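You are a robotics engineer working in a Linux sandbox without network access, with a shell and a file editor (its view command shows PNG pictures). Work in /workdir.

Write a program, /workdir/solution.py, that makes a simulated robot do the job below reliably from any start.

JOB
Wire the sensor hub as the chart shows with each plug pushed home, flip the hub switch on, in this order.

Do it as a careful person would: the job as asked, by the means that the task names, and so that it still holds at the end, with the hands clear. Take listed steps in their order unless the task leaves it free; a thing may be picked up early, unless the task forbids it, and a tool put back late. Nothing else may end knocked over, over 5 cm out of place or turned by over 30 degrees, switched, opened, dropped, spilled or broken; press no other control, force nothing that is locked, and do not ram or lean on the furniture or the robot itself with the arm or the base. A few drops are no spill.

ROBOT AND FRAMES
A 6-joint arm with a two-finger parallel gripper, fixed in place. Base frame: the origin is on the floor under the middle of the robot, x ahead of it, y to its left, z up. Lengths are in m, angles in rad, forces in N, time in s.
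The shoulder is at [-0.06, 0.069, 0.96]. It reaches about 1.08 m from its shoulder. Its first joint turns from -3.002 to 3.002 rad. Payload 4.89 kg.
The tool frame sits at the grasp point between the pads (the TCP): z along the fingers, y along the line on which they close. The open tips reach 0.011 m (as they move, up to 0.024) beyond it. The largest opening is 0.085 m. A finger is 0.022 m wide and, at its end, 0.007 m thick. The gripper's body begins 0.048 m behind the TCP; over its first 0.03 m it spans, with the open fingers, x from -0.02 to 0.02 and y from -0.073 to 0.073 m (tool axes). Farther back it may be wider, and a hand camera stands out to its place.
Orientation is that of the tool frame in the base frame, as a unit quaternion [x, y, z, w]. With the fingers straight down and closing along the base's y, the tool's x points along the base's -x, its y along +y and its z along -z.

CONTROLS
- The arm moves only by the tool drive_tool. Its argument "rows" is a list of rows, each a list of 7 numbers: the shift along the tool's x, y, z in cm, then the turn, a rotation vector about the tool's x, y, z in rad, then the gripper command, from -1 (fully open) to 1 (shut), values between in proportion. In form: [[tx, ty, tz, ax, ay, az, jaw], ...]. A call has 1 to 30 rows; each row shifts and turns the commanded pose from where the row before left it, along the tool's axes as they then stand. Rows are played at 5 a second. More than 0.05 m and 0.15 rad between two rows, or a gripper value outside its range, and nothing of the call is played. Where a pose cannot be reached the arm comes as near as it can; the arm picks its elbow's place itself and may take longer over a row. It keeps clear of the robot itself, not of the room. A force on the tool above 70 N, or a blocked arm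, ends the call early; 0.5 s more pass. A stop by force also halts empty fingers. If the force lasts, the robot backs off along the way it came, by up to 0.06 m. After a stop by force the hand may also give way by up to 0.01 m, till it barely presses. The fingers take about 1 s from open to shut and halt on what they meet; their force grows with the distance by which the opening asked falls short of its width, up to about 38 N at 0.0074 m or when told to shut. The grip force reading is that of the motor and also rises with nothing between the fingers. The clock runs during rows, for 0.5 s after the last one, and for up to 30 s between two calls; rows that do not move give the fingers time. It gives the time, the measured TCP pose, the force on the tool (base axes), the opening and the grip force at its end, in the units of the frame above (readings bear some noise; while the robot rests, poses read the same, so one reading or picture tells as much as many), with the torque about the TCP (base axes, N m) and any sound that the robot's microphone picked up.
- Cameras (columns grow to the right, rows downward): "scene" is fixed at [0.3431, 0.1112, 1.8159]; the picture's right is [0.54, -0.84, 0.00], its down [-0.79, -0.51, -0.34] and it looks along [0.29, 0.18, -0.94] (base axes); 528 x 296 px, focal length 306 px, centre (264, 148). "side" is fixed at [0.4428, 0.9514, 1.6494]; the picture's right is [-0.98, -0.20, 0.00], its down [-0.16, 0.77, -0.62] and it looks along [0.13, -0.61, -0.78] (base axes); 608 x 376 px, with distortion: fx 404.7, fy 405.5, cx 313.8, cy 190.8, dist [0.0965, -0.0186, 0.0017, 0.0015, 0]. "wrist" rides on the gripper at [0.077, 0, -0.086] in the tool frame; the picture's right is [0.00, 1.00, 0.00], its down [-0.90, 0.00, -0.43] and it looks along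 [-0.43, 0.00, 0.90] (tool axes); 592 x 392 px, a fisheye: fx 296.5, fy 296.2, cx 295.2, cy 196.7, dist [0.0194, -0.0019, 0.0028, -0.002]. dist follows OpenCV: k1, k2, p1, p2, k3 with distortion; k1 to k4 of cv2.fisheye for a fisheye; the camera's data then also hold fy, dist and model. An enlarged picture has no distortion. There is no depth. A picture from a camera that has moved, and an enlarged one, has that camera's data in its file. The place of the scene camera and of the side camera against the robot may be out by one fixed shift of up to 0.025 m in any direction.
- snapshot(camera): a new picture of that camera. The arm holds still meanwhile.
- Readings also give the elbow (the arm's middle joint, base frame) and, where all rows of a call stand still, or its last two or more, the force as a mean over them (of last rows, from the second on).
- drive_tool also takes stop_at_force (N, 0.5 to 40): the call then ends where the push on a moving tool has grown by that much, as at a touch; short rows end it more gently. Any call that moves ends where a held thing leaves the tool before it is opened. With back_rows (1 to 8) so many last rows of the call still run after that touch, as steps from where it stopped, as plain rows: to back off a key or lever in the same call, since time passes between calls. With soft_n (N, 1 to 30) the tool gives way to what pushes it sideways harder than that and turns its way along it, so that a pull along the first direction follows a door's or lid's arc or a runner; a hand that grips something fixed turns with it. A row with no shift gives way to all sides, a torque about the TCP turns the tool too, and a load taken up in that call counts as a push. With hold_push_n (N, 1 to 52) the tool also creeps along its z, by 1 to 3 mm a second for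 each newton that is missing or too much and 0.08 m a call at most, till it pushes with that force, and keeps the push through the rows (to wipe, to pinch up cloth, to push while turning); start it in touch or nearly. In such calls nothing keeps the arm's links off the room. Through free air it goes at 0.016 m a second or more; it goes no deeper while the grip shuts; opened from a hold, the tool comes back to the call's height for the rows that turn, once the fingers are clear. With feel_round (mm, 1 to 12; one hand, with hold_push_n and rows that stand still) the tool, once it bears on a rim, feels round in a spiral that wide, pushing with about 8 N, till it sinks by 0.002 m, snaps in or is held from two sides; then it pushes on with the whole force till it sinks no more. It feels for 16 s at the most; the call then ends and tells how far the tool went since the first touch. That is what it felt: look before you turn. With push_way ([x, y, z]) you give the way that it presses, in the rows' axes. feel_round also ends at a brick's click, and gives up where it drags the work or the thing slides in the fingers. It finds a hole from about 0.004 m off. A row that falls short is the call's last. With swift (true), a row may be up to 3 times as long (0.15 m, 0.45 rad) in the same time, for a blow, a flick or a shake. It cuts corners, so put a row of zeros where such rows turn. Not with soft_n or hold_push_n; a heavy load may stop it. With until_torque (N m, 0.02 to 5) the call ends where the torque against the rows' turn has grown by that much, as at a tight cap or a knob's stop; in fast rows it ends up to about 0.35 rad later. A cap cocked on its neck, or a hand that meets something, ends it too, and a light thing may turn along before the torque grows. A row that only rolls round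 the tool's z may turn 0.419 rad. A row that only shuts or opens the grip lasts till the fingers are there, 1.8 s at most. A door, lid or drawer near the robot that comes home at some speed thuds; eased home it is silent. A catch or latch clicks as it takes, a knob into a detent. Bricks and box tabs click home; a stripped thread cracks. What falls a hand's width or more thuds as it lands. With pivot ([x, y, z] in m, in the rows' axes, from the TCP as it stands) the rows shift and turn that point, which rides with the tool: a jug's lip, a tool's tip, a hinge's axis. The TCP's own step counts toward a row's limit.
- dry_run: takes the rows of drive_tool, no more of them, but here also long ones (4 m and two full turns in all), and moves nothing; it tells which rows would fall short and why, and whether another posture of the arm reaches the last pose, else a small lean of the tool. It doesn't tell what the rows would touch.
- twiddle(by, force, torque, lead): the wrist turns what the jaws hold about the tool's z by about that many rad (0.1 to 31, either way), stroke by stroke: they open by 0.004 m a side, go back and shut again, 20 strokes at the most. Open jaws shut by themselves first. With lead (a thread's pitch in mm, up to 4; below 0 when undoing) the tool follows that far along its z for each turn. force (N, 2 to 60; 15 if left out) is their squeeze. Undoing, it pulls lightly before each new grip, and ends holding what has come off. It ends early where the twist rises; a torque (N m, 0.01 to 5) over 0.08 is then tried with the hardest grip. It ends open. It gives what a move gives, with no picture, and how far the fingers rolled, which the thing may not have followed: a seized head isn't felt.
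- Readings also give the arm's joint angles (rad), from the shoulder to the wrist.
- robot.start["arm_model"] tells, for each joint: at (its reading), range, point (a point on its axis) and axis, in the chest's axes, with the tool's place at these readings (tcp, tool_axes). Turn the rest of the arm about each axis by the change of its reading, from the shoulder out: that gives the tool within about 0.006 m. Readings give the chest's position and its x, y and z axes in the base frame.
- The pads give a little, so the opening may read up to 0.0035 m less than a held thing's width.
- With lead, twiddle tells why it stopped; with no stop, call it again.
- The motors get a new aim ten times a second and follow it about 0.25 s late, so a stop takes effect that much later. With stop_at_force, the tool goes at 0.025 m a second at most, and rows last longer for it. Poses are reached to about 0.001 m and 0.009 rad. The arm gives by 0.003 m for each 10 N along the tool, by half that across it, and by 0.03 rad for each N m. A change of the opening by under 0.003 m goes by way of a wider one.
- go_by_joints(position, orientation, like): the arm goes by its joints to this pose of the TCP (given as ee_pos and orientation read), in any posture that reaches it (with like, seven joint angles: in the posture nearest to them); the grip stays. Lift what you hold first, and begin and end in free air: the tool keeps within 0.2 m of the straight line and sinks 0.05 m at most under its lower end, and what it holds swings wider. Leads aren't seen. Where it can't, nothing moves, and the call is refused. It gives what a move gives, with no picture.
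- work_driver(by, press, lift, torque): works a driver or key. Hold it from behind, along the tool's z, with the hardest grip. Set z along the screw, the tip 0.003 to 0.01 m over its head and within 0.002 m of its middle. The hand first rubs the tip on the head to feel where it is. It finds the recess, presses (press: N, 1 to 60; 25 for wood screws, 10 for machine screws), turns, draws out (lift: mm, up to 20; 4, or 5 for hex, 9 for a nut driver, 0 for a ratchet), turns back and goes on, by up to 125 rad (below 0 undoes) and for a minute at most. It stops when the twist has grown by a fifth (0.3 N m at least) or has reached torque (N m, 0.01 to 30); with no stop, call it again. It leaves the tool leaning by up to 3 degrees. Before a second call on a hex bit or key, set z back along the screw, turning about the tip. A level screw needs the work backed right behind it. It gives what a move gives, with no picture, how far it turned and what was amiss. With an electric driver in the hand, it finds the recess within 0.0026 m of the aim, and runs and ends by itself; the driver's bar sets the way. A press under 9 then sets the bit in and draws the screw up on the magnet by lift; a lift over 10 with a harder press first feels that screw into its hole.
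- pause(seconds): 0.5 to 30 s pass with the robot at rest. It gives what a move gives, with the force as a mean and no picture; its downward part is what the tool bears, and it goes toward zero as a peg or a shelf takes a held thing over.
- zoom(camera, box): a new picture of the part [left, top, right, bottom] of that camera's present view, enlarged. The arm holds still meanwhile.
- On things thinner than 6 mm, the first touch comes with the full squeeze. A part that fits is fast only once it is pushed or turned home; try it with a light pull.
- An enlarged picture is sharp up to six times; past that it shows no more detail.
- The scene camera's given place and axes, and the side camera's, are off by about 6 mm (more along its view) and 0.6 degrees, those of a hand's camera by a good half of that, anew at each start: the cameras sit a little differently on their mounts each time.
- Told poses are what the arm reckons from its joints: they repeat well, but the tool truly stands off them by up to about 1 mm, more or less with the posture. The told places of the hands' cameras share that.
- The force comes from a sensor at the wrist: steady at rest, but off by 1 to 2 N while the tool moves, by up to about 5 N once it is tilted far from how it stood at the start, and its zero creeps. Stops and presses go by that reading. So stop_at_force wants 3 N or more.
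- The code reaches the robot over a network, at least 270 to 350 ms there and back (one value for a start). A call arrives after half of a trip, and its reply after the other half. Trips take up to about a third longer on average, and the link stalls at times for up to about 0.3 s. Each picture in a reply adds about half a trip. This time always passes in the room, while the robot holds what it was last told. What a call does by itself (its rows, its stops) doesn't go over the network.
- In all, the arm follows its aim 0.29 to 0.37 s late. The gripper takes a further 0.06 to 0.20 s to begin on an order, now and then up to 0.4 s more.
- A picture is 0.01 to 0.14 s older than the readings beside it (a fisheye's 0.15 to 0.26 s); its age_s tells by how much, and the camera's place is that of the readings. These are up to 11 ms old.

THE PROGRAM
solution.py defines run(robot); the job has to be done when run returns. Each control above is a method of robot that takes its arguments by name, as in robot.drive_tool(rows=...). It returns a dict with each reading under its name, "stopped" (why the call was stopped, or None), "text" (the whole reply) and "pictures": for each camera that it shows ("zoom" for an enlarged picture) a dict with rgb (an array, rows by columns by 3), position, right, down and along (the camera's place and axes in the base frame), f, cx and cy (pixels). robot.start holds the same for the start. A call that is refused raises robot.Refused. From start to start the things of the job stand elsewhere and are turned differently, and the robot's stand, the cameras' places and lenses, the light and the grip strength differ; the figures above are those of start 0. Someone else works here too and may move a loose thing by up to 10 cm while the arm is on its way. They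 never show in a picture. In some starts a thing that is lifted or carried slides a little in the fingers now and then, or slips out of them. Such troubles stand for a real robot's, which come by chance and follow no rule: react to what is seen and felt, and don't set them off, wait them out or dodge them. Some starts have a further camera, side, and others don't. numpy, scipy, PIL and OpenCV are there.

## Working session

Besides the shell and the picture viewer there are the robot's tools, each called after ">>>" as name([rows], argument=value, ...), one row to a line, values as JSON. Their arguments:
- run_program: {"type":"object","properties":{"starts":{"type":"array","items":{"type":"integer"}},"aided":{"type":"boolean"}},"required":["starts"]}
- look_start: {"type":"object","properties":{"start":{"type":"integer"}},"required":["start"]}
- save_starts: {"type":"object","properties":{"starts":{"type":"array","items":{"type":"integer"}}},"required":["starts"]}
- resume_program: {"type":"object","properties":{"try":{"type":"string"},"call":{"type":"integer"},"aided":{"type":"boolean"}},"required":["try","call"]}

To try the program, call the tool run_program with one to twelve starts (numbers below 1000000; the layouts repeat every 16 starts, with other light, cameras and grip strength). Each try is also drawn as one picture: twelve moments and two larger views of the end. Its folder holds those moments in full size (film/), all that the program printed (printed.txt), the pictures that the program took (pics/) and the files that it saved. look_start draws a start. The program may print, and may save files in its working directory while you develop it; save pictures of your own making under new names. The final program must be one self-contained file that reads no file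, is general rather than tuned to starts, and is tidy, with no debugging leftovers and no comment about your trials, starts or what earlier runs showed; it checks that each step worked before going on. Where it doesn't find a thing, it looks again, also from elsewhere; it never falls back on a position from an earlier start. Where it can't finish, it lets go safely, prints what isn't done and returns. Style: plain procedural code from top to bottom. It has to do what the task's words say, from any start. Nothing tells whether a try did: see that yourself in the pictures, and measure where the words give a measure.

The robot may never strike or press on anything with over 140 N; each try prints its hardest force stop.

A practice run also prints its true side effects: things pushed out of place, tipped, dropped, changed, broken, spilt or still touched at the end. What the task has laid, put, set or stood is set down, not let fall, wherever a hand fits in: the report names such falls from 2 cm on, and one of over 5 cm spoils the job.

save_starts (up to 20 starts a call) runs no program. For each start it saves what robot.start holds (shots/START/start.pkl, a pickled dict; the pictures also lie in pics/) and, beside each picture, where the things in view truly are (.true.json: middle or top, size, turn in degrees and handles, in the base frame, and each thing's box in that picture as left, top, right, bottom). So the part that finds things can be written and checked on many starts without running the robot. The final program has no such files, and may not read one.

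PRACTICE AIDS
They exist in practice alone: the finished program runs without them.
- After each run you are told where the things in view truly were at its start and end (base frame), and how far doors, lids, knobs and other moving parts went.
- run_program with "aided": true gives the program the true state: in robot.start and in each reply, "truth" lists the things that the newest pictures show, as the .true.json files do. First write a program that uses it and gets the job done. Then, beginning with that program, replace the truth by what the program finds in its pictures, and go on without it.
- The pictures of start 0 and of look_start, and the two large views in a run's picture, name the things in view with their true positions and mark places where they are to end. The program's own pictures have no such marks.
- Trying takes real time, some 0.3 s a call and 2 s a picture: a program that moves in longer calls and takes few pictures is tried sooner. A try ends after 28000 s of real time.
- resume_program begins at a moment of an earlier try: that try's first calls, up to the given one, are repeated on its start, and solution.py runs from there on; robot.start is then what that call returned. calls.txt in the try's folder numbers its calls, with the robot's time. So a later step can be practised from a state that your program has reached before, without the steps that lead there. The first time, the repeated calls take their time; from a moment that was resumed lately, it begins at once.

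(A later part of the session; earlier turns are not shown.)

View /workdir/dev/g.png

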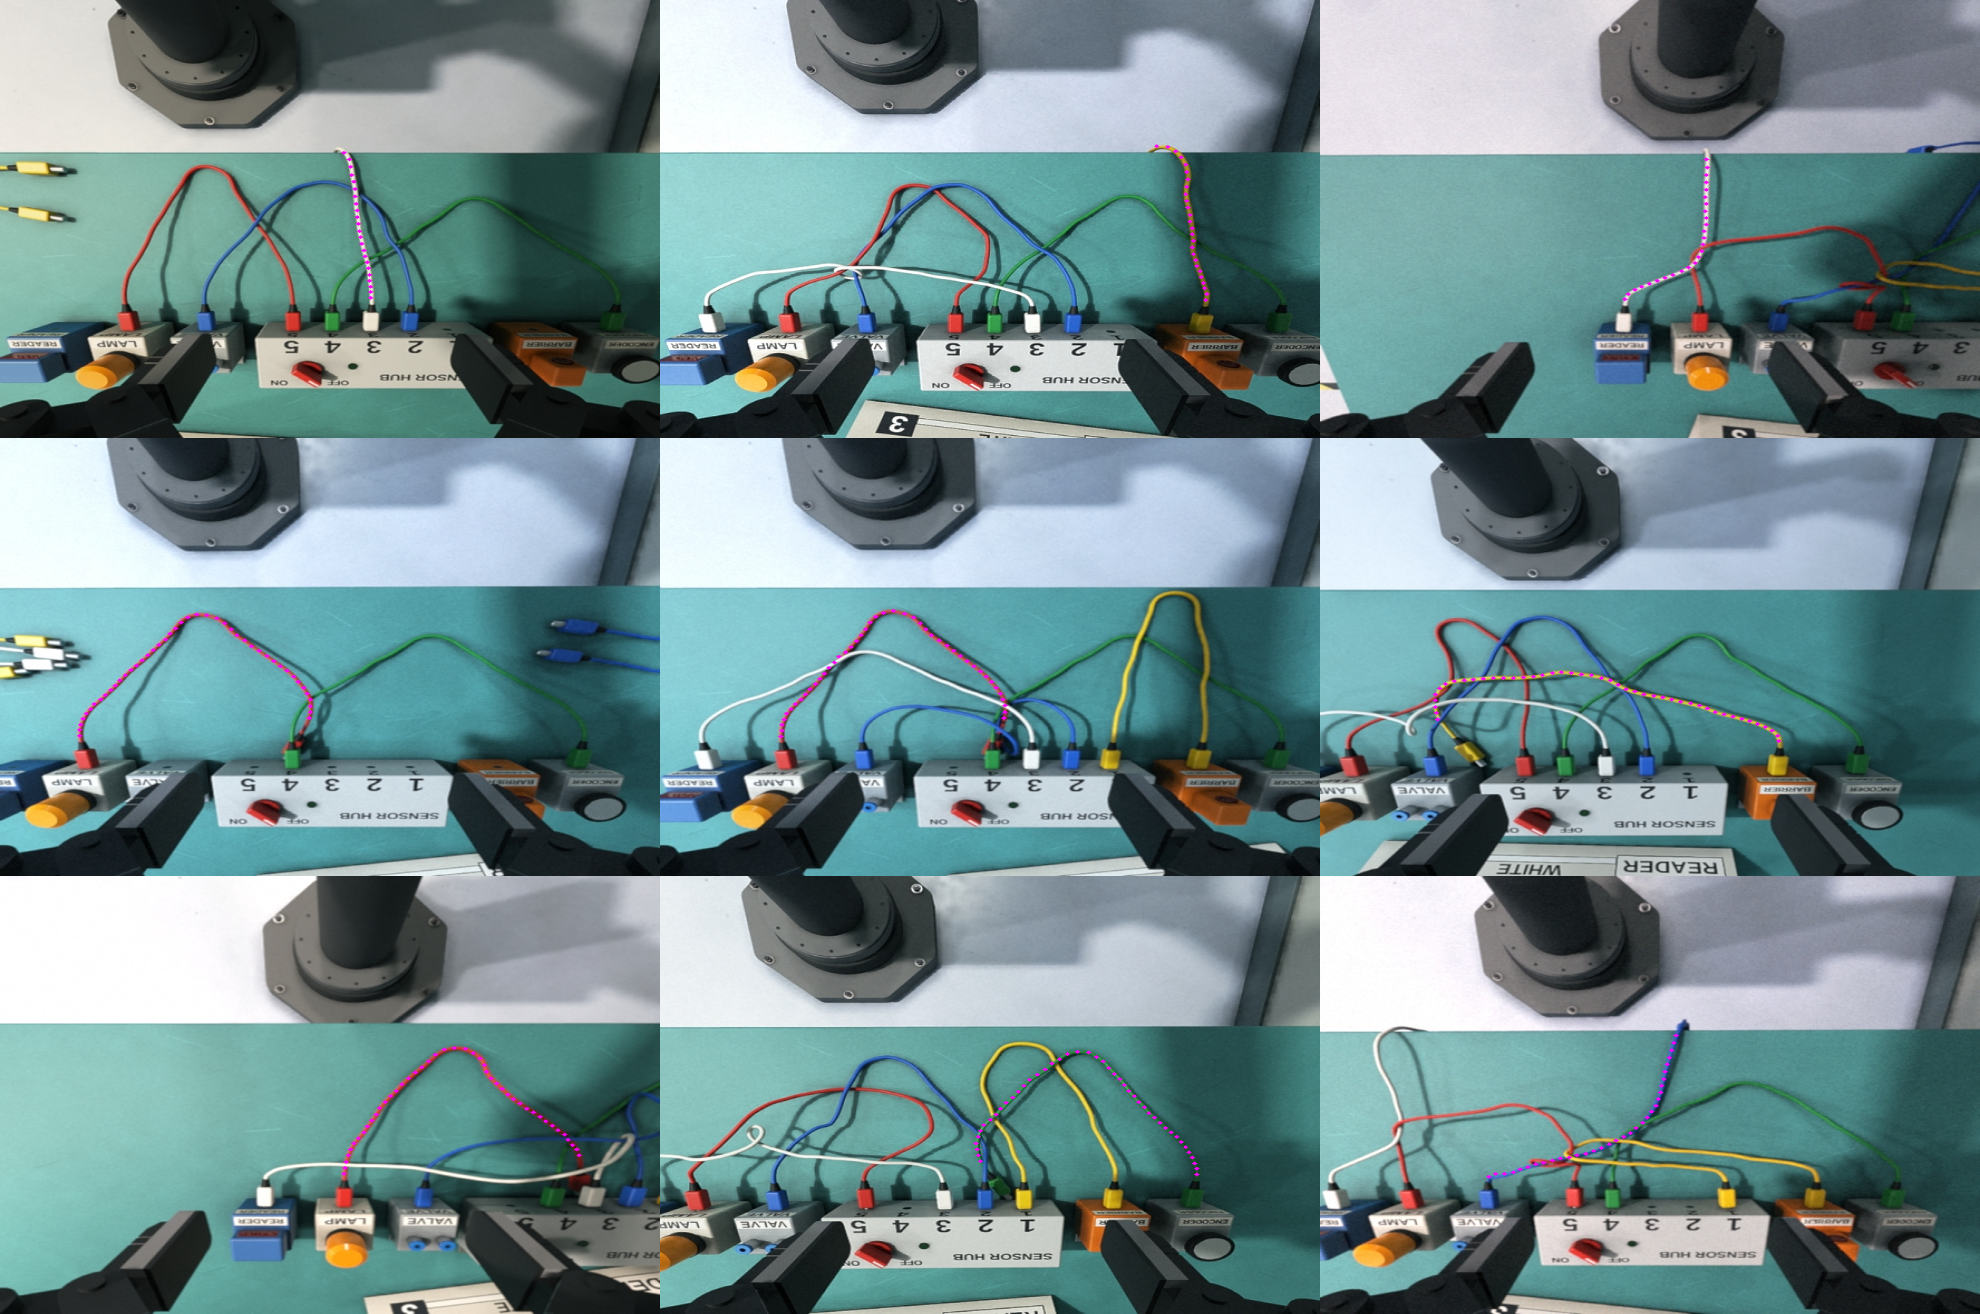

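```bash
cd /workdir/dev; cat parts/p0.py; cat parts/p1.py
```

```text
"""Wire the sensor hub as its chart shows, then turn the hub's switch on.

All places are in the bench frame: x points into the sockets and is zero on their faces, y runs
to the left along the row of sockets, z is the height over the bench top. Until the sockets are
measured, that frame is a rough guess.
"""
import cv2
import numpy as np
from scipy import ndimage
from scipy.optimize import least_squares, linear_sum_assignment, minimize
from scipy.spatial.transform import Rotation

# The equipment (m, degrees).
ROUGH_BENCH_HEIGHT = 0.74
SOCKET_HEIGHT, SOCKET_RADIUS, SOCKET_COUNT = 0.040, 0.0045, 10
BOX_HEIGHT, TOPPER_HEIGHT = 0.072, 0.13
KNOB_SETBACK, KNOB_HEIGHT, KNOB_THICKNESS, KNOB_ON = 0.050, 0.094, 0.009, -45
BODY_HALF_LENGTH, BODY_HALF_WIDTH, PLUG_HALF_LENGTH = 0.015, 0.0075, 0.027
PIN_LENGTH, CABLE_RADIUS, LEAD_LENGTH = 0.012, 0.002, 0.45
COLOURS = ("red", "yellow", "green", "blue", "white")

# The arm and the hand (m, degrees).
WRIST_SETBACK, WRIST_OFFSET, WRIST_REACH, WRIST_RANGE = 0.242, 0.13, 0.90, 168
CAMERA_IN_TOOL = np.array([0.077, 0.0, -0.086])
FINGER_SLOPE = 0.15
FULL_OPENING, GRASP_OPENING, SHUT = 0.085, 0.024, 0.0
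TIP_REACH, PAD_HALF_WIDTH, FINGER_THICKNESS = 0.0235, 0.011, 0.007

# The way of working (m, degrees, N).
TRAVEL_HEIGHT, SWING_HEIGHT, CARRY_HEIGHT = 0.14, 0.17, 0.08
LANE = -0.075
LEAN = 15
GRIP_DEPTH = 0.019
PUSH_FORCE, SNAG_FORCE = 18, 15
MOST_ATTEMPTS = 40

# Parts of the hand camera's picture to enlarge (pixels).
WIDE_BOX = (100, 20, 492, 260)
ROW_BOX = (125, 50, 467, 245)
CHART_BOX = (115, 30, 477, 250)
SURVEY_BOX = (100, 0, 492, 260)
CLOSE_BOX = (176, 0, 416, 236)
HAND_BOX = (206, 180, 386, 360)
SOCKET_BOX = (216, 37, 376, 197)

MAP_STEP = 0.001
PLUG_SCORE, OUTLINE_SCORE = 0.45, 0.32

X, Y, Z = np.eye(3)
TOOL_DOWN = np.diag([-1.0, 1.0, -1.0])


class Trouble(Exception):
    """A step of the job can't be done."""


# ---------------------------------------------------------------- geometry and pictures

def turn(axis, degrees):
    return Rotation.from_rotvec(np.radians(degrees) * np.asarray(axis, float)).as_matrix()


def hand_axes(yaw=0.0, tilt=0.0):
    """Tool axes with the fingers down, the camera looking towards yaw, raised by tilt."""
    return turn(Z, yaw) @ turn(Y, -tilt) @ TOOL_DOWN


def between(axes, yaw, other_axes, other_yaw, part):
    """Tool axes part of the way from one attitude to another, going round as the yaws count."""
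    lean, other_lean = turn(Z, -yaw) @ axes, turn(Z, -other_yaw) @ other_axes
    change = Rotation.from_matrix(lean.T @ other_lean).as_rotvec()
    return turn(Z, yaw + part * (other_yaw - yaw)) @ lean @ Rotation.from_rotvec(part * change).as_matrix()


def heading(degrees):
    return np.array([np.cos(np.radians(degrees)), np.sin(np.radians(degrees)), 0.0])


def wrapped(degrees, middle=0.0):
    return (degrees - middle + 180.0) % 360.0 - 180.0 + middle


def placed(cell, picture, mount=np.zeros(6)):
    """A picture with its camera's place in the bench frame, corrected by the mount's error."""
    u, _, vt = np.linalg.svd(np.array([picture["right"], picture["down"], picture["along"]]))
    axes = u @ vt @ cell["axes"]
    position = (np.array(picture["position"]) - cell["origin"]) @ cell["axes"]
    return {"raw": picture, "rgb": np.ascontiguousarray(picture["rgb"]), "f": picture["f"],
            "centre": np.array([picture["cx"], picture["cy"]]),
            "position": position + mount[:3] @ axes,
            "axes": Rotation.from_rotvec(mount[3:]).as_matrix().T @ axes}


def project(view, points):
    local = (np.asarray(points) - view["position"]) @ view["axes"].T
    return view["centre"] + view["f"] * local[..., :2] / np.maximum(local[..., 2:], 1e-6)


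def sight_line(view, pixel):
    flat = (np.asarray(pixel, float) - view["centre"]) / view["f"]
    line = np.concatenate([flat, np.ones_like(flat[..., :1])], -1) @ view["axes"]
    return line / np.linalg.norm(line, axis=-1, keepdims=True)


def slide_to(view, point, axis, level):
    """Where the line of sight through a point meets the plane point[axis] = level."""
    line = point - view["position"]
    reach = (level - view["position"][axis]) / line[..., axis]
    return view["position"] + line * reach[..., None]


def sheet_points(corner, across, down, width, height, step):
    """The points of a flat sheet, as rows by columns by 3."""
    u, v = np.meshgrid(np.arange(0, width, step), np.arange(0, height, step))
    return np.asarray(corner, float) + u[..., None] * across + v[..., None] * down


def sample(view, points, image=None):
    """The picture (or an image of the same view) at these points; zero outside of it."""
    pixels = np.clip(project(view, points), -9999, 9999).astype(np.float32)
    image = view["rgb"] if image is None else image
    return cv2.remap(image, pixels[..., 0], pixels[..., 1], cv2.INTER_LINEAR)


def disc(radius):
    size = 2 * int(round(radius)) + 1
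    return cv2.getStructuringElement(cv2.MORPH_ELLIPSE, (size, size))


def opened(mask, radius):
    return cv2.morphologyEx(mask.astype(np.uint8), cv2.MORPH_OPEN, disc(radius)) > 0


def closed(mask, radius):
    return cv2.morphologyEx(mask.astype(np.uint8), cv2.MORPH_CLOSE, disc(radius)) > 0


def blobs(mask, least):
    """The connected parts of a mask with at least that many pixels, largest first."""
    labels, _ = ndimage.label(mask)
    sizes = np.bincount(labels.ravel())[1:]
    return [labels == k + 1 for k in np.argsort(-sizes) if sizes[k] >= least]


def chroma(rgb):
    """Logarithms of red over green and of blue over green: they hardly change in a shadow."""
    logs = np.log(rgb.astype(np.float32) + 6)
    return logs[..., 0] - logs[..., 1], logs[..., 2] - logs[..., 1]


def is_bench(rgb):
    red, blue = chroma(rgb)
    return (red < -0.25) & (np.abs(blue) < 0.2) & (rgb[..., 1] > 25)


def hues(rgb):
    """Masks of the four strong colours."""
    red, blue = chroma(rgb)
    lit = rgb.max(-1) > 25
    return {"red": lit & (red > 0.45) & (blue > -0.5),
            "yellow": lit & (red > -0.2) & (red < 0.45) & (blue < -0.33),
            "green": lit & (red <= -0.2) & (blue < -0.24),
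            "blue": lit & (red < 0) & (blue > 0.32)}


# ---------------------------------------------------------------- the arm

def tool_pose(cell):
    reading = cell["reading"]
    position = (np.array(reading["ee_pos"]) - cell["origin"]) @ cell["axes"]
    return position, cell["axes"].T @ Rotation.from_quat(reading["orientation"]).as_matrix()


def tool_yaw(cell):
    """The hand's yaw, counted on through full turns as the wrist's joint counts them."""
    side = tool_pose(cell)[1][:, 1]
    joints = cell["reading"]["joint angles"]
    rough = np.degrees(joints[0] - joints[-1] - np.arctan2(cell["axes"][1, 0], cell["axes"][0, 0]))
    return wrapped(np.degrees(np.arctan2(-side[0], side[1])), rough)


def jaw_command(opening):
    return float(np.clip(1 - 2 * opening / FULL_OPENING, -1, 1))


def drive(cell, rows, **options):
    """Plays rows (shifts in m) at the present opening. Tells whether they all ran."""
    jaw = jaw_command(cell["opening"])
    rows = [[*map(float, 100 * np.array(row[:3])), *map(float, row[3:]), jaw] for row in rows]
    for first in range(0, len(rows), 30):
        cell["reading"] = cell["robot"].drive_tool(rows=rows[first:first + 30], **options)
        cell["heard"] += [line for line in cell["reading"]["text"].splitlines() if "heard" in line]
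        if cell["reading"]["stopped"]:
            return False
    return True


def rest(cell, rows=2):
    drive(cell, [np.zeros(6)] * rows)


def set_opening(cell, opening):
    cell["opening"] = opening
    rest(cell, 1)


def rows_through(cell, poses, step):
    rows = []
    position, axes = tool_pose(cell)
    for goal, goal_axes in poses:
        shift, twist = np.asarray(goal) - position, Rotation.from_matrix(axes.T @ goal_axes).as_rotvec()
        count = int(max(np.linalg.norm(shift) / step, np.linalg.norm(twist) / 0.13)) + 1
        for _ in range(count):
            rows.append([*(shift @ axes / count), *(twist / count)])
            axes = axes @ Rotation.from_rotvec(twist / count).as_matrix()
        position = np.asarray(goal)
    return rows


def move(cell, *poses, step=0.04, **options):
    """Goes straight from pose to pose and settles. Tells whether nothing stopped it."""
    done = drive(cell, rows_through(cell, poses, step) + [np.zeros(6)] * 2, **options)
    if not done:
        rest(cell)
    return done


def shift_by(cell, shift, rows=1, **options):
    """Shifts the commanded pose, whatever the tool presses on."""
    return drive(cell, [[*(np.asarray(shift) @ tool_pose(cell)[1] / rows), 0, 0, 0]] * rows, **options)


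def look(cell, box):
    return placed(cell, cell["robot"].zoom(camera="wrist", box=list(box))["pictures"]["zoom"],
                  cell["mount"])


def in_reach(cell, position, axes):
    wrist = position - WRIST_SETBACK * axes[:, 2]
    return np.linalg.norm(wrist - shoulder(cell)) < WRIST_REACH


def shoulder(cell):
    start = cell["robot"].start
    point = np.array(start["chest position"]) + np.array(start["arm_model"]["point"][0]) @ start["chest axes"]
    return (point - cell["origin"]) @ cell["axes"]


def yaw_limits(cell, position, axes):
    """The least and the greatest yaw that the wrist's joint allows at this place."""
    x, y, _ = position - WRIST_SETBACK * axes[:, 2] - shoulder(cell)
    middle = np.degrees(np.arctan2(y, x) - np.arcsin(min(WRIST_OFFSET / np.hypot(x, y), 1)))
    return middle - WRIST_RANGE, middle + WRIST_RANGE


def look_from(cell, place, yaw, tilt, box):
    """Opens the hand wide, takes its camera to a place and gets an enlarged picture."""
    axes = hand_axes(yaw, tilt)
    cell["opening"] = FULL_OPENING
    travel(cell, np.asarray(place, float) - axes @ CAMERA_IN_TOOL, yaw, axes)
    return look(cell, box)


def look_at(cell, target, offset, box):
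    """Looks down at a target from that far off, or from as near to there as the arm reaches."""
    place = np.asarray(target, float) + offset
    for _ in range(30):
        x, y, z = target - place
        axes = turn(X, np.degrees(np.arctan2(y, -z))) @ hand_axes(0, np.degrees(np.arctan2(x, np.hypot(y, z))) - 10)
        if in_reach(cell, place - axes @ CAMERA_IN_TOOL, axes):
            break
        inward = (shoulder(cell) - place) * [1, 1, 0]
        place += 0.01 * inward / np.linalg.norm(inward)
    cell["opening"] = FULL_OPENING
    travel(cell, place - axes @ CAMERA_IN_TOOL, 0, axes)
    return look(cell, box)


def travel(cell, goal, yaw, axes):
    """Rises clear of the equipment, crosses over and turns, and comes down to the goal."""
    here, here_axes = tool_pose(cell)
    start_yaw = tool_yaw(cell)
    poses = []
    if here[2] < TRAVEL_HEIGHT:
        here = np.array([here[0], here[1], TRAVEL_HEIGHT])
        poses.append((here, here_axes))
    above = np.array([goal[0], goal[1], max(goal[2], TRAVEL_HEIGHT)])
    poses += [(here + part * (above - here), between(here_axes, start_yaw, axes, yaw, part))
              for part in ((1 / 3, 2 / 3, 1) if abs(yaw - start_yaw) > 120 else (1,))]
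    if goal[2] < above[2]:
        poses.append((goal, axes))
    move(cell, *poses)
```

```bash
cd /workdir/dev; cat parts/p3.py
```

```text
# ---------------------------------------------------------------- finding plugs

def bench_map(view, middle, reach):
    """The bench round a point as seen from above: where each colour is, and any other thing."""
    corner = [middle[0] - reach, middle[1] - reach, BODY_HALF_WIDTH]
    points = sheet_points(corner, X, Y, 2 * reach, 2 * reach, MAP_STEP)
    picture = cv2.GaussianBlur(view["rgb"], (0, 0), 0.8)
    picture[max(int(view["centre"][1] + FINGER_SLOPE * view["f"]), 0):] = 0
    rgb = sample(view, points, picture)
    red, blue = chroma(rgb)
    in_front = points[..., 0] < -0.002
    bench = opened(is_bench(rgb), 3) & in_front
    if not bench.any():
        return None
    tint = np.median(red[bench])
    bench &= red < 0.7 * tint
    whole = blobs(closed(bench, 10), 1)[0]
    outline = cv2.convexHull(np.argwhere(whole)[:, ::-1].astype(np.int32))
    top = cv2.erode(cv2.fillConvexPoly(np.zeros(bench.shape, np.uint8), outline, 1), disc(1)) > 0
    nearest = ndimage.distance_transform_edt(~(bench & top), return_distances=False, return_indices=True)
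    light = np.log(rgb.sum(-1) + 18.0)
    light -= cv2.GaussianBlur(light[tuple(nearest)], (0, 0), 6)
    colours = {colour: mask & in_front for colour, mask in hues(rgb).items()}
    strong = np.any(list(colours.values()), 0)
    grey = top & ~strong & (red > 0.5 * tint)
    colours["white"] = grey & (light > 0.2)
    dark = (light < -0.3) & (red > 0.65 * tint) & (np.hypot(red, blue) < 0.45) & (rgb.max(-1) > 0)
    return {"view": view, "points": points, "top": top, "colours": colours, "things": grey | strong, "dark": dark}


def on_map(bench, image, points):
    """The values of one of a bench map's images where these points show in it."""
    flat = slide_to(bench["view"], points, 2, BODY_HALF_WIDTH) - bench["points"][0, 0]
    return ndimage.map_coordinates(image, np.moveaxis(flat[..., 1::-1] / MAP_STEP, -1, 0), float, order=1)


def plug_pattern():
    """Points round a plug whose pin is at +x, with weights for its own colour, for dark and for any thing."""
    y, x = np.mgrid[-14:15, -40:41] * MAP_STEP
    body = (np.abs(x) < BODY_HALF_LENGTH) & (np.abs(y) < BODY_HALF_WIDTH)
    axis = np.abs(y) < 0.0035
    rim = (np.abs(x) < BODY_HALF_LENGTH + 0.006) & ~body & ~axis
    pin, boot = (axis & (side * x > 0.017) & (side * x < 0.026) for side in (1, -1))
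    tail = (np.abs(y) < 0.0015) & (x < -0.029)
    parts = ([(body, 0.6), (rim, -0.4), (tail, 0.12), (boot, -0.2)], [(boot, 0.3), (pin, -0.08)],
             [(pin, 0.1)])
    weights = np.dstack([sum(part * weight / part.sum() for part, weight in layer) for layer in parts])
    return np.dstack([x, y, 0 * x]), weights.astype(np.float32)


def plug_layers(bench, colour):
    layers = np.dstack([bench["colours"][colour], bench["dark"], bench["things"]])
    return cv2.GaussianBlur(layers.astype(np.float32), (0, 0), 1)


def best_match(layers, spot, reach):
    """The best match of the plug's pattern within reach of a pixel: score, pixel and yaw."""
    _, weights = plug_pattern()
    half = np.array(weights.shape[1::-1]) // 2 + reach
    matches = []
    for yaw in range(-180, 180, 4):
        frame = turn(Z, yaw)[:2, :2]
        patch = cv2.warpAffine(layers, np.column_stack([frame, spot - frame @ half]), (2 * half + 1).tolist(),
                               flags=cv2.INTER_LINEAR | cv2.WARP_INVERSE_MAP)
        _, score, _, place = cv2.minMaxLoc(cv2.matchTemplate(patch, weights, cv2.TM_CCORR))
        matches.append((score, spot + frame @ (np.array(place) - reach), yaw))
    return max(matches, key=lambda match: match[0])


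def plugs_on(bench, colour):
    """The plugs of one colour on a bench map, each with its middle, its pin's yaw and a score."""
    layers = plug_layers(bench, colour)
    searched = np.ones(layers.shape[:2], np.float32)
    plugs = []
    for _ in range(8):
        density = cv2.GaussianBlur(layers[..., 0], (0, 0), 6) * searched
        _, peak, _, spot = cv2.minMaxLoc(density)
        if peak < 0.45:
            break
        score, pixel, yaw = best_match(layers, np.array(spot), 16)
        if score < PLUG_SCORE:
            cv2.circle(searched, spot, 18, 0, -1)
            continue
        middle = bench["points"][0, 0] + np.append(pixel * MAP_STEP, 0)
        x, y, _ = np.moveaxis((bench["points"] - middle) @ turn(Z, yaw), -1, 0)
        layers[(np.abs(x) < PLUG_HALF_LENGTH) & (np.abs(y) < BODY_HALF_WIDTH + 0.001)] = 0
        plugs.append({"colour": colour, "middle": middle, "yaw": yaw, "pitch": 0, "score": score, "bench": bench})
    return plugs


def loose_plugs(cell, bench, colours):
    """The plugs on a bench map, without those in sockets."""
    if bench is None:
        return []
    taken = [slide_to(bench["view"], np.array([-BODY_HALF_LENGTH, y, SOCKET_HEIGHT]), 2, BODY_HALF_WIDTH)
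             for y in cell["plugged"]]
    return [plug for colour in colours for plug in plugs_on(bench, colour)
            if all(np.linalg.norm(plug["middle"] - place) > 0.018 for place in taken)]


def survey(cell, colours, aside):
    """Looks along the whole bench for loose plugs of these colours, at most as many as are missing."""
    stations = np.mean(cell["sockets"]) + aside + np.array([-0.27, 0.03, 0.33])
    if tool_pose(cell)[0][1] > stations[1]:
        stations = stations[::-1]
    seen = []
    for y in stations:
        view = look_at(cell, [-0.145, y, 0.0], 0.38 * Z, SURVEY_BOX)
        seen += loose_plugs(cell, bench_map(view, [-0.16, y], 0.25), colours)

    def slant(plug):
        return np.linalg.norm((plug["middle"] - plug["bench"]["view"]["position"])[:2])

    plugs = []
    for plug in sorted(seen, key=lambda plug: 0.7 * slant(plug) - plug["score"]):
        same = [other for other in plugs if other["colour"] == plug["colour"]]
        apart = [0.012 if other["bench"] is plug["bench"] else 0.026 for other in same]
        if len(same) < len(free_sockets(cell, plug["colour"])) and all(
                np.linalg.norm(plug["middle"] - other["middle"]) > least for other, least in zip(same, apart)):
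            plugs.append(plug)
    return plugs


def free_sockets(cell, colour):
    return [y for y in cell["wiring"][colour] if y not in cell["plugged"]]


def plug_axes(yaw, pitch):
    return turn(Z, yaw) @ turn(Y, -pitch)


def close_look(cell, plug):
    """Finds a plug again from close above, and its height and pitch from a second view. Or gives None."""
    target = plug["middle"] * [1, 1, 0]
    first = bench_map(look_at(cell, target, [-0.01, 0.0, 0.29], CLOSE_BOX), target, 0.13)
    plug = min(loose_plugs(cell, first, [plug["colour"]]), default=None,
               key=lambda other: np.linalg.norm(other["middle"] - target))
    if plug is None or np.linalg.norm(plug["middle"] - target) > 0.03:
        return None
    eye = first["view"]["position"]
    offset = eye - target + [-0.06, -0.13 if target[1] > -0.1 else 0.13, -0.03]
    second = bench_map(look_at(cell, target, offset, CLOSE_BOX), target, 0.08)
    if second is None:
        return None
    points, weights = plug_pattern()
    maps = [(bench, plug_layers(bench, plug["colour"])) for bench in (first, second)]

    def mismatch(pose):
        spots = pose[:3] / 1000 + points @ plug_axes(*2 * pose[3:]).T
        return -sum((on_map(bench, layers[..., k], spots) * weights[..., k]).sum()
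                    for bench, layers in maps for k in range(3)) / 2

    line = plug["middle"] - eye
    start = min((np.array([*1000 * (eye + line * (z - eye[2]) / line[2]), plug["yaw"] / 2, pitch / 2])
                 for z in np.arange(0.0075, 0.05, 0.004) for pitch in (-24, -12, 0, 12, 24)), key=mismatch)
    fit = minimize(mismatch, start, method="Nelder-Mead",
                   options={"initial_simplex": start + 2 * np.eye(6, 5), "xatol": 0.1, "fatol": 0.001})
    if -fit.fun < PLUG_SCORE:
        return None
    middle = np.append(fit.x[:2] / 1000, max(fit.x[2] / 1000 - 0.0015, BODY_HALF_WIDTH))
    steepest = np.degrees(np.arcsin(min((middle[2] - BODY_HALF_WIDTH) / BODY_HALF_LENGTH, 0.6)))
    return {**plug, "middle": middle, "yaw": 2 * fit.x[3], "pitch": np.clip(2 * fit.x[4], -steepest, steepest),
            "score": -fit.fun}


def cable_track(bench, colour, boot, yaw, steps):
    """Follows a cable from a plug's boot, 1 cm a step, to its end or to the bench's edge.

    Gives points on it, each with the yaw back towards that plug.
    """
    own = cv2.GaussianBlur(bench["colours"][colour].astype(np.float32), (0, 0), 1.5)
    evidence = np.maximum(own, 0.45 * bench["things"]) - 0.45
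    turns = np.arange(-30, 31, 6)
    paths, yaws, scores = slide_to(bench["view"], boot, 2, CABLE_RADIUS)[None, None], np.array([[yaw]]), np.zeros(1)
    best = (0.0, [])
    for _ in range(steps):
        ways = np.radians(yaws[:, -1:] + turns)
        ways = 0.01 * np.stack([np.cos(ways), np.sin(ways), 0 * ways], -1)
        ends = paths[:, -1:] - ways
        gains = np.mean([on_map(bench, evidence, ends + part * ways) for part in (0, 0.33, 0.67)], 0)
        again = (np.linalg.norm(ends[:, :, None] - paths[:, None], axis=-1) < 0.0065).any(-1)
        totals = scores[:, None] + gains - again - 0.1 * (turns / 30) ** 2
        totals[on_map(bench, bench["top"], ends) < 0.5] = -np.inf
        order = np.argsort(-totals.ravel())[:np.isfinite(totals).sum()]
        if len(order) == 0:
            break
        _, firsts = np.unique(np.round(ends.reshape(-1, 3)[order] / 0.002), axis=0, return_index=True)
        old, new = np.divmod(order[np.sort(firsts)[:120]], len(turns))
        paths = np.concatenate([paths[old], ends[old, new, None]], 1)
        yaws, scores = np.column_stack([yaws[old], yaws[old, -1] + turns[new]]), totals[old, new]
        if scores[0] > best[0]:
            best = (scores[0], list(zip(paths[0, 1:], yaws[0, 1:])))
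    return best[1]


def loose_track(plug, steps):
    boot = plug["middle"] - PLUG_HALF_LENGTH * plug_axes(plug["yaw"], plug["pitch"])[:, 0]
    return cable_track(plug["bench"], plug["colour"], boot, plug["yaw"], steps)


def seated_track(cell, colour, socket):
    """Looks at the cable that leaves a socket, then again from over its middle. Gives a bench map and the track."""
    boot = np.array([-BODY_HALF_LENGTH - PLUG_HALF_LENGTH, socket, SOCKET_HEIGHT])
    bench, track = None, []
    for _ in range(2):
        y = (socket + track[-1][0][1]) / 2 if track else socket
        bench = bench_map(look_at(cell, [-0.16, y, 0.0], 0.42 * Z, SURVEY_BOX), [-0.16, y], 0.28)
        track = cable_track(bench, colour, boot, 0, round(LEAD_LENGTH / 0.01)) if bench else []
    return bench, track


def plug_outline(sight):
    """Points and outward normals of a plug's outline as seen from behind and above. Its pin is at +x."""
    ahead = np.array([-sight[2], 0.0, sight[0]]) / np.hypot(sight[0], sight[2])
    edges = []

    def line(start, end, rounding, normal, count):
        edges.extend((point + rounding * normal, normal) for point in np.linspace(start, end, count))

    def arc(x, radius, rounding, sign, count):
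        for angle in np.linspace(-0.9, 0.9, count):
            across, up = np.sin(angle) * Y, np.cos(angle)
            normal = sign * (across + up * ahead)
            edges.append((x * X + radius * (across + up * Z) + rounding * normal, normal))

    line([0.0117, -0.0045, 0.0042], [0.0117, 0.0045, 0.0042], 0.0033, ahead, 16)
    arc(0.0253, 0.0022, 0.0017, 1, 12)
    arc(-BODY_HALF_LENGTH, 0.0049, 0, 1, 16)
    arc(-PLUG_HALF_LENGTH, 0.0031, 0, -1, 8)
    for side in (-Y, Y):
        line(0.0042 * (side + Z) + 0.0117 * X, 0.0042 * (side + Z) - 0.0117 * X, 0.0029, side, 8)
        line(0.0042 * (side + Z) - 0.0117 * X, 0.0042 * (side - Z) - 0.0117 * X, 0.0031, side, 6)
        line(0.0046 * side - [0.0117, 0, 0.0042], 0.0052 * side - [0.0117, 0, 0.0042], 0.003, -ahead, 3)
        line(0.0039 * side + 0.022 * X, 0.0039 * side + 0.025 * X, 0, side, 5)
        line(0.0047 * side - 0.016 * X, 0.0033 * side - 0.026 * X, 0, side, 9)
    return [np.array(part) for part in zip(*edges)]


def fit_outline(view, outline, guess, spans):
    """Searches that far round a guess (x, y, z, pitch) for the pose at which the picture changes most
    sharply across an outline. Gives the pose and that contrast."""
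    points, normals = outline
    red, blue = chroma(view["rgb"])
    features = np.dstack([red, blue, 0.7 * np.log(view["rgb"].sum(-1, np.float32) + 18)])
    scale = view["f"] / np.linalg.norm(guess[:3] - view["position"])
    spans, steps = np.array(spans, float), np.array([0.001, 0.001, 0.001, 5.0])
    candidates = [(0.0, np.array(guess, float))]
    for blur, kept in ((0.0007, 8), (0.00035, 3), (0.0002, 1)):
        ranges = [np.arange(-round(span / step), round(span / step) + 1) * step for span, step in zip(spans, steps)]
        grid = np.stack(np.meshgrid(*ranges), -1)
        image = cv2.GaussianBlur(features, (0, 0), blur * scale)
        peaks = []
        for _, pose in candidates:
            poses = (pose + grid).reshape(-1, 4)
            axes = Rotation.from_rotvec(np.radians(poses[:, 3:]) * -Y).as_matrix().transpose(0, 2, 1)
            outside, inside = (sample(view, poses[:, None, :3] + (points + gap * normals) @ axes, image)
                               for gap in (blur, -blur))
            change = np.linalg.norm(outside - inside, axis=-1)
            scores = (change / (change + 0.25)).mean(1)
            highest = ndimage.maximum_filter(scores.reshape(grid.shape[:-1]), 5).ravel()
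            peaks += [(scores[k], poses[k]) for k in np.flatnonzero(scores == highest)]
        candidates = sorted(peaks, key=lambda peak: -peak[0])[:kept]
        spans, steps = np.minimum(spans, steps * [3.2, 0.8, 3.2, 1.2]), steps / 2.5
    return candidates[0][::-1]


def plug_seen(view, colour, guess, spans):
    """The pose (x, y, z, pitch) of a plug that points at the sockets, if it shows near the guess."""
    pose, score = fit_outline(view, plug_outline(guess[:3] - view["position"]), guess, spans)
    top = sheet_points([-0.009, -0.004, BODY_HALF_WIDTH], X, Y, 0.018, 0.008, 0.001)
    masks = hues(sample(view, pose[:3] + top @ plug_axes(0, pose[3]).T))
    masks["white"] = ~np.any(list(masks.values()), 0)
    return pose if score > OUTLINE_SCORE and max(masks, key=lambda name: masks[name].mean()) == colour else None


def hole_seen(view, socket):
    """The middle of a socket's hole, corrected by this view if it shows there."""
    angles = np.linspace(0, 2 * np.pi, 48, endpoint=False)
    normals = np.outer(np.sin(angles), Y) + np.outer(np.cos(angles), Z)
    known = np.array([0.0, socket, SOCKET_HEIGHT])
    pose, score = fit_outline(view, (SOCKET_RADIUS * normals, normals), np.append(known, 0), [0, 0.003, 0.004, 0])
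    return known + (pose[:3] - known) * [0, 1, 0.5] if score > 0.4 else known


def knob_seen(view):
    """The switch knob's middle and the yaw of its white mark, seen from straight above. Or None."""
    step = 0.0004
    points = sheet_points([KNOB_SETBACK - 0.05, -0.05, KNOB_HEIGHT], X, Y, 0.1, 0.1, step)
    red = chroma(sample(view, points))[0] > 0.25
    whole = closed(red, 0.003 / step)
    discs, marks = blobs(opened(whole, 0.009 / step), 1500), blobs(opened(whole & ~red, 1), 60)
    if not discs or not marks:
        return None
    middle = slide_to(view, points[discs[0]].mean(0), 2, BOX_HEIGHT + 0.006)
    mark = slide_to(view, points[marks[0]], 2, KNOB_HEIGHT + 0.01)[:, :2]
    way = np.linalg.eigh(np.cov(mark.T))[1][:, 1]
    way *= np.sign(way @ (mark.mean(0) - middle[:2]))
    return middle, np.degrees(np.arctan2(way[1], way[0]))
```

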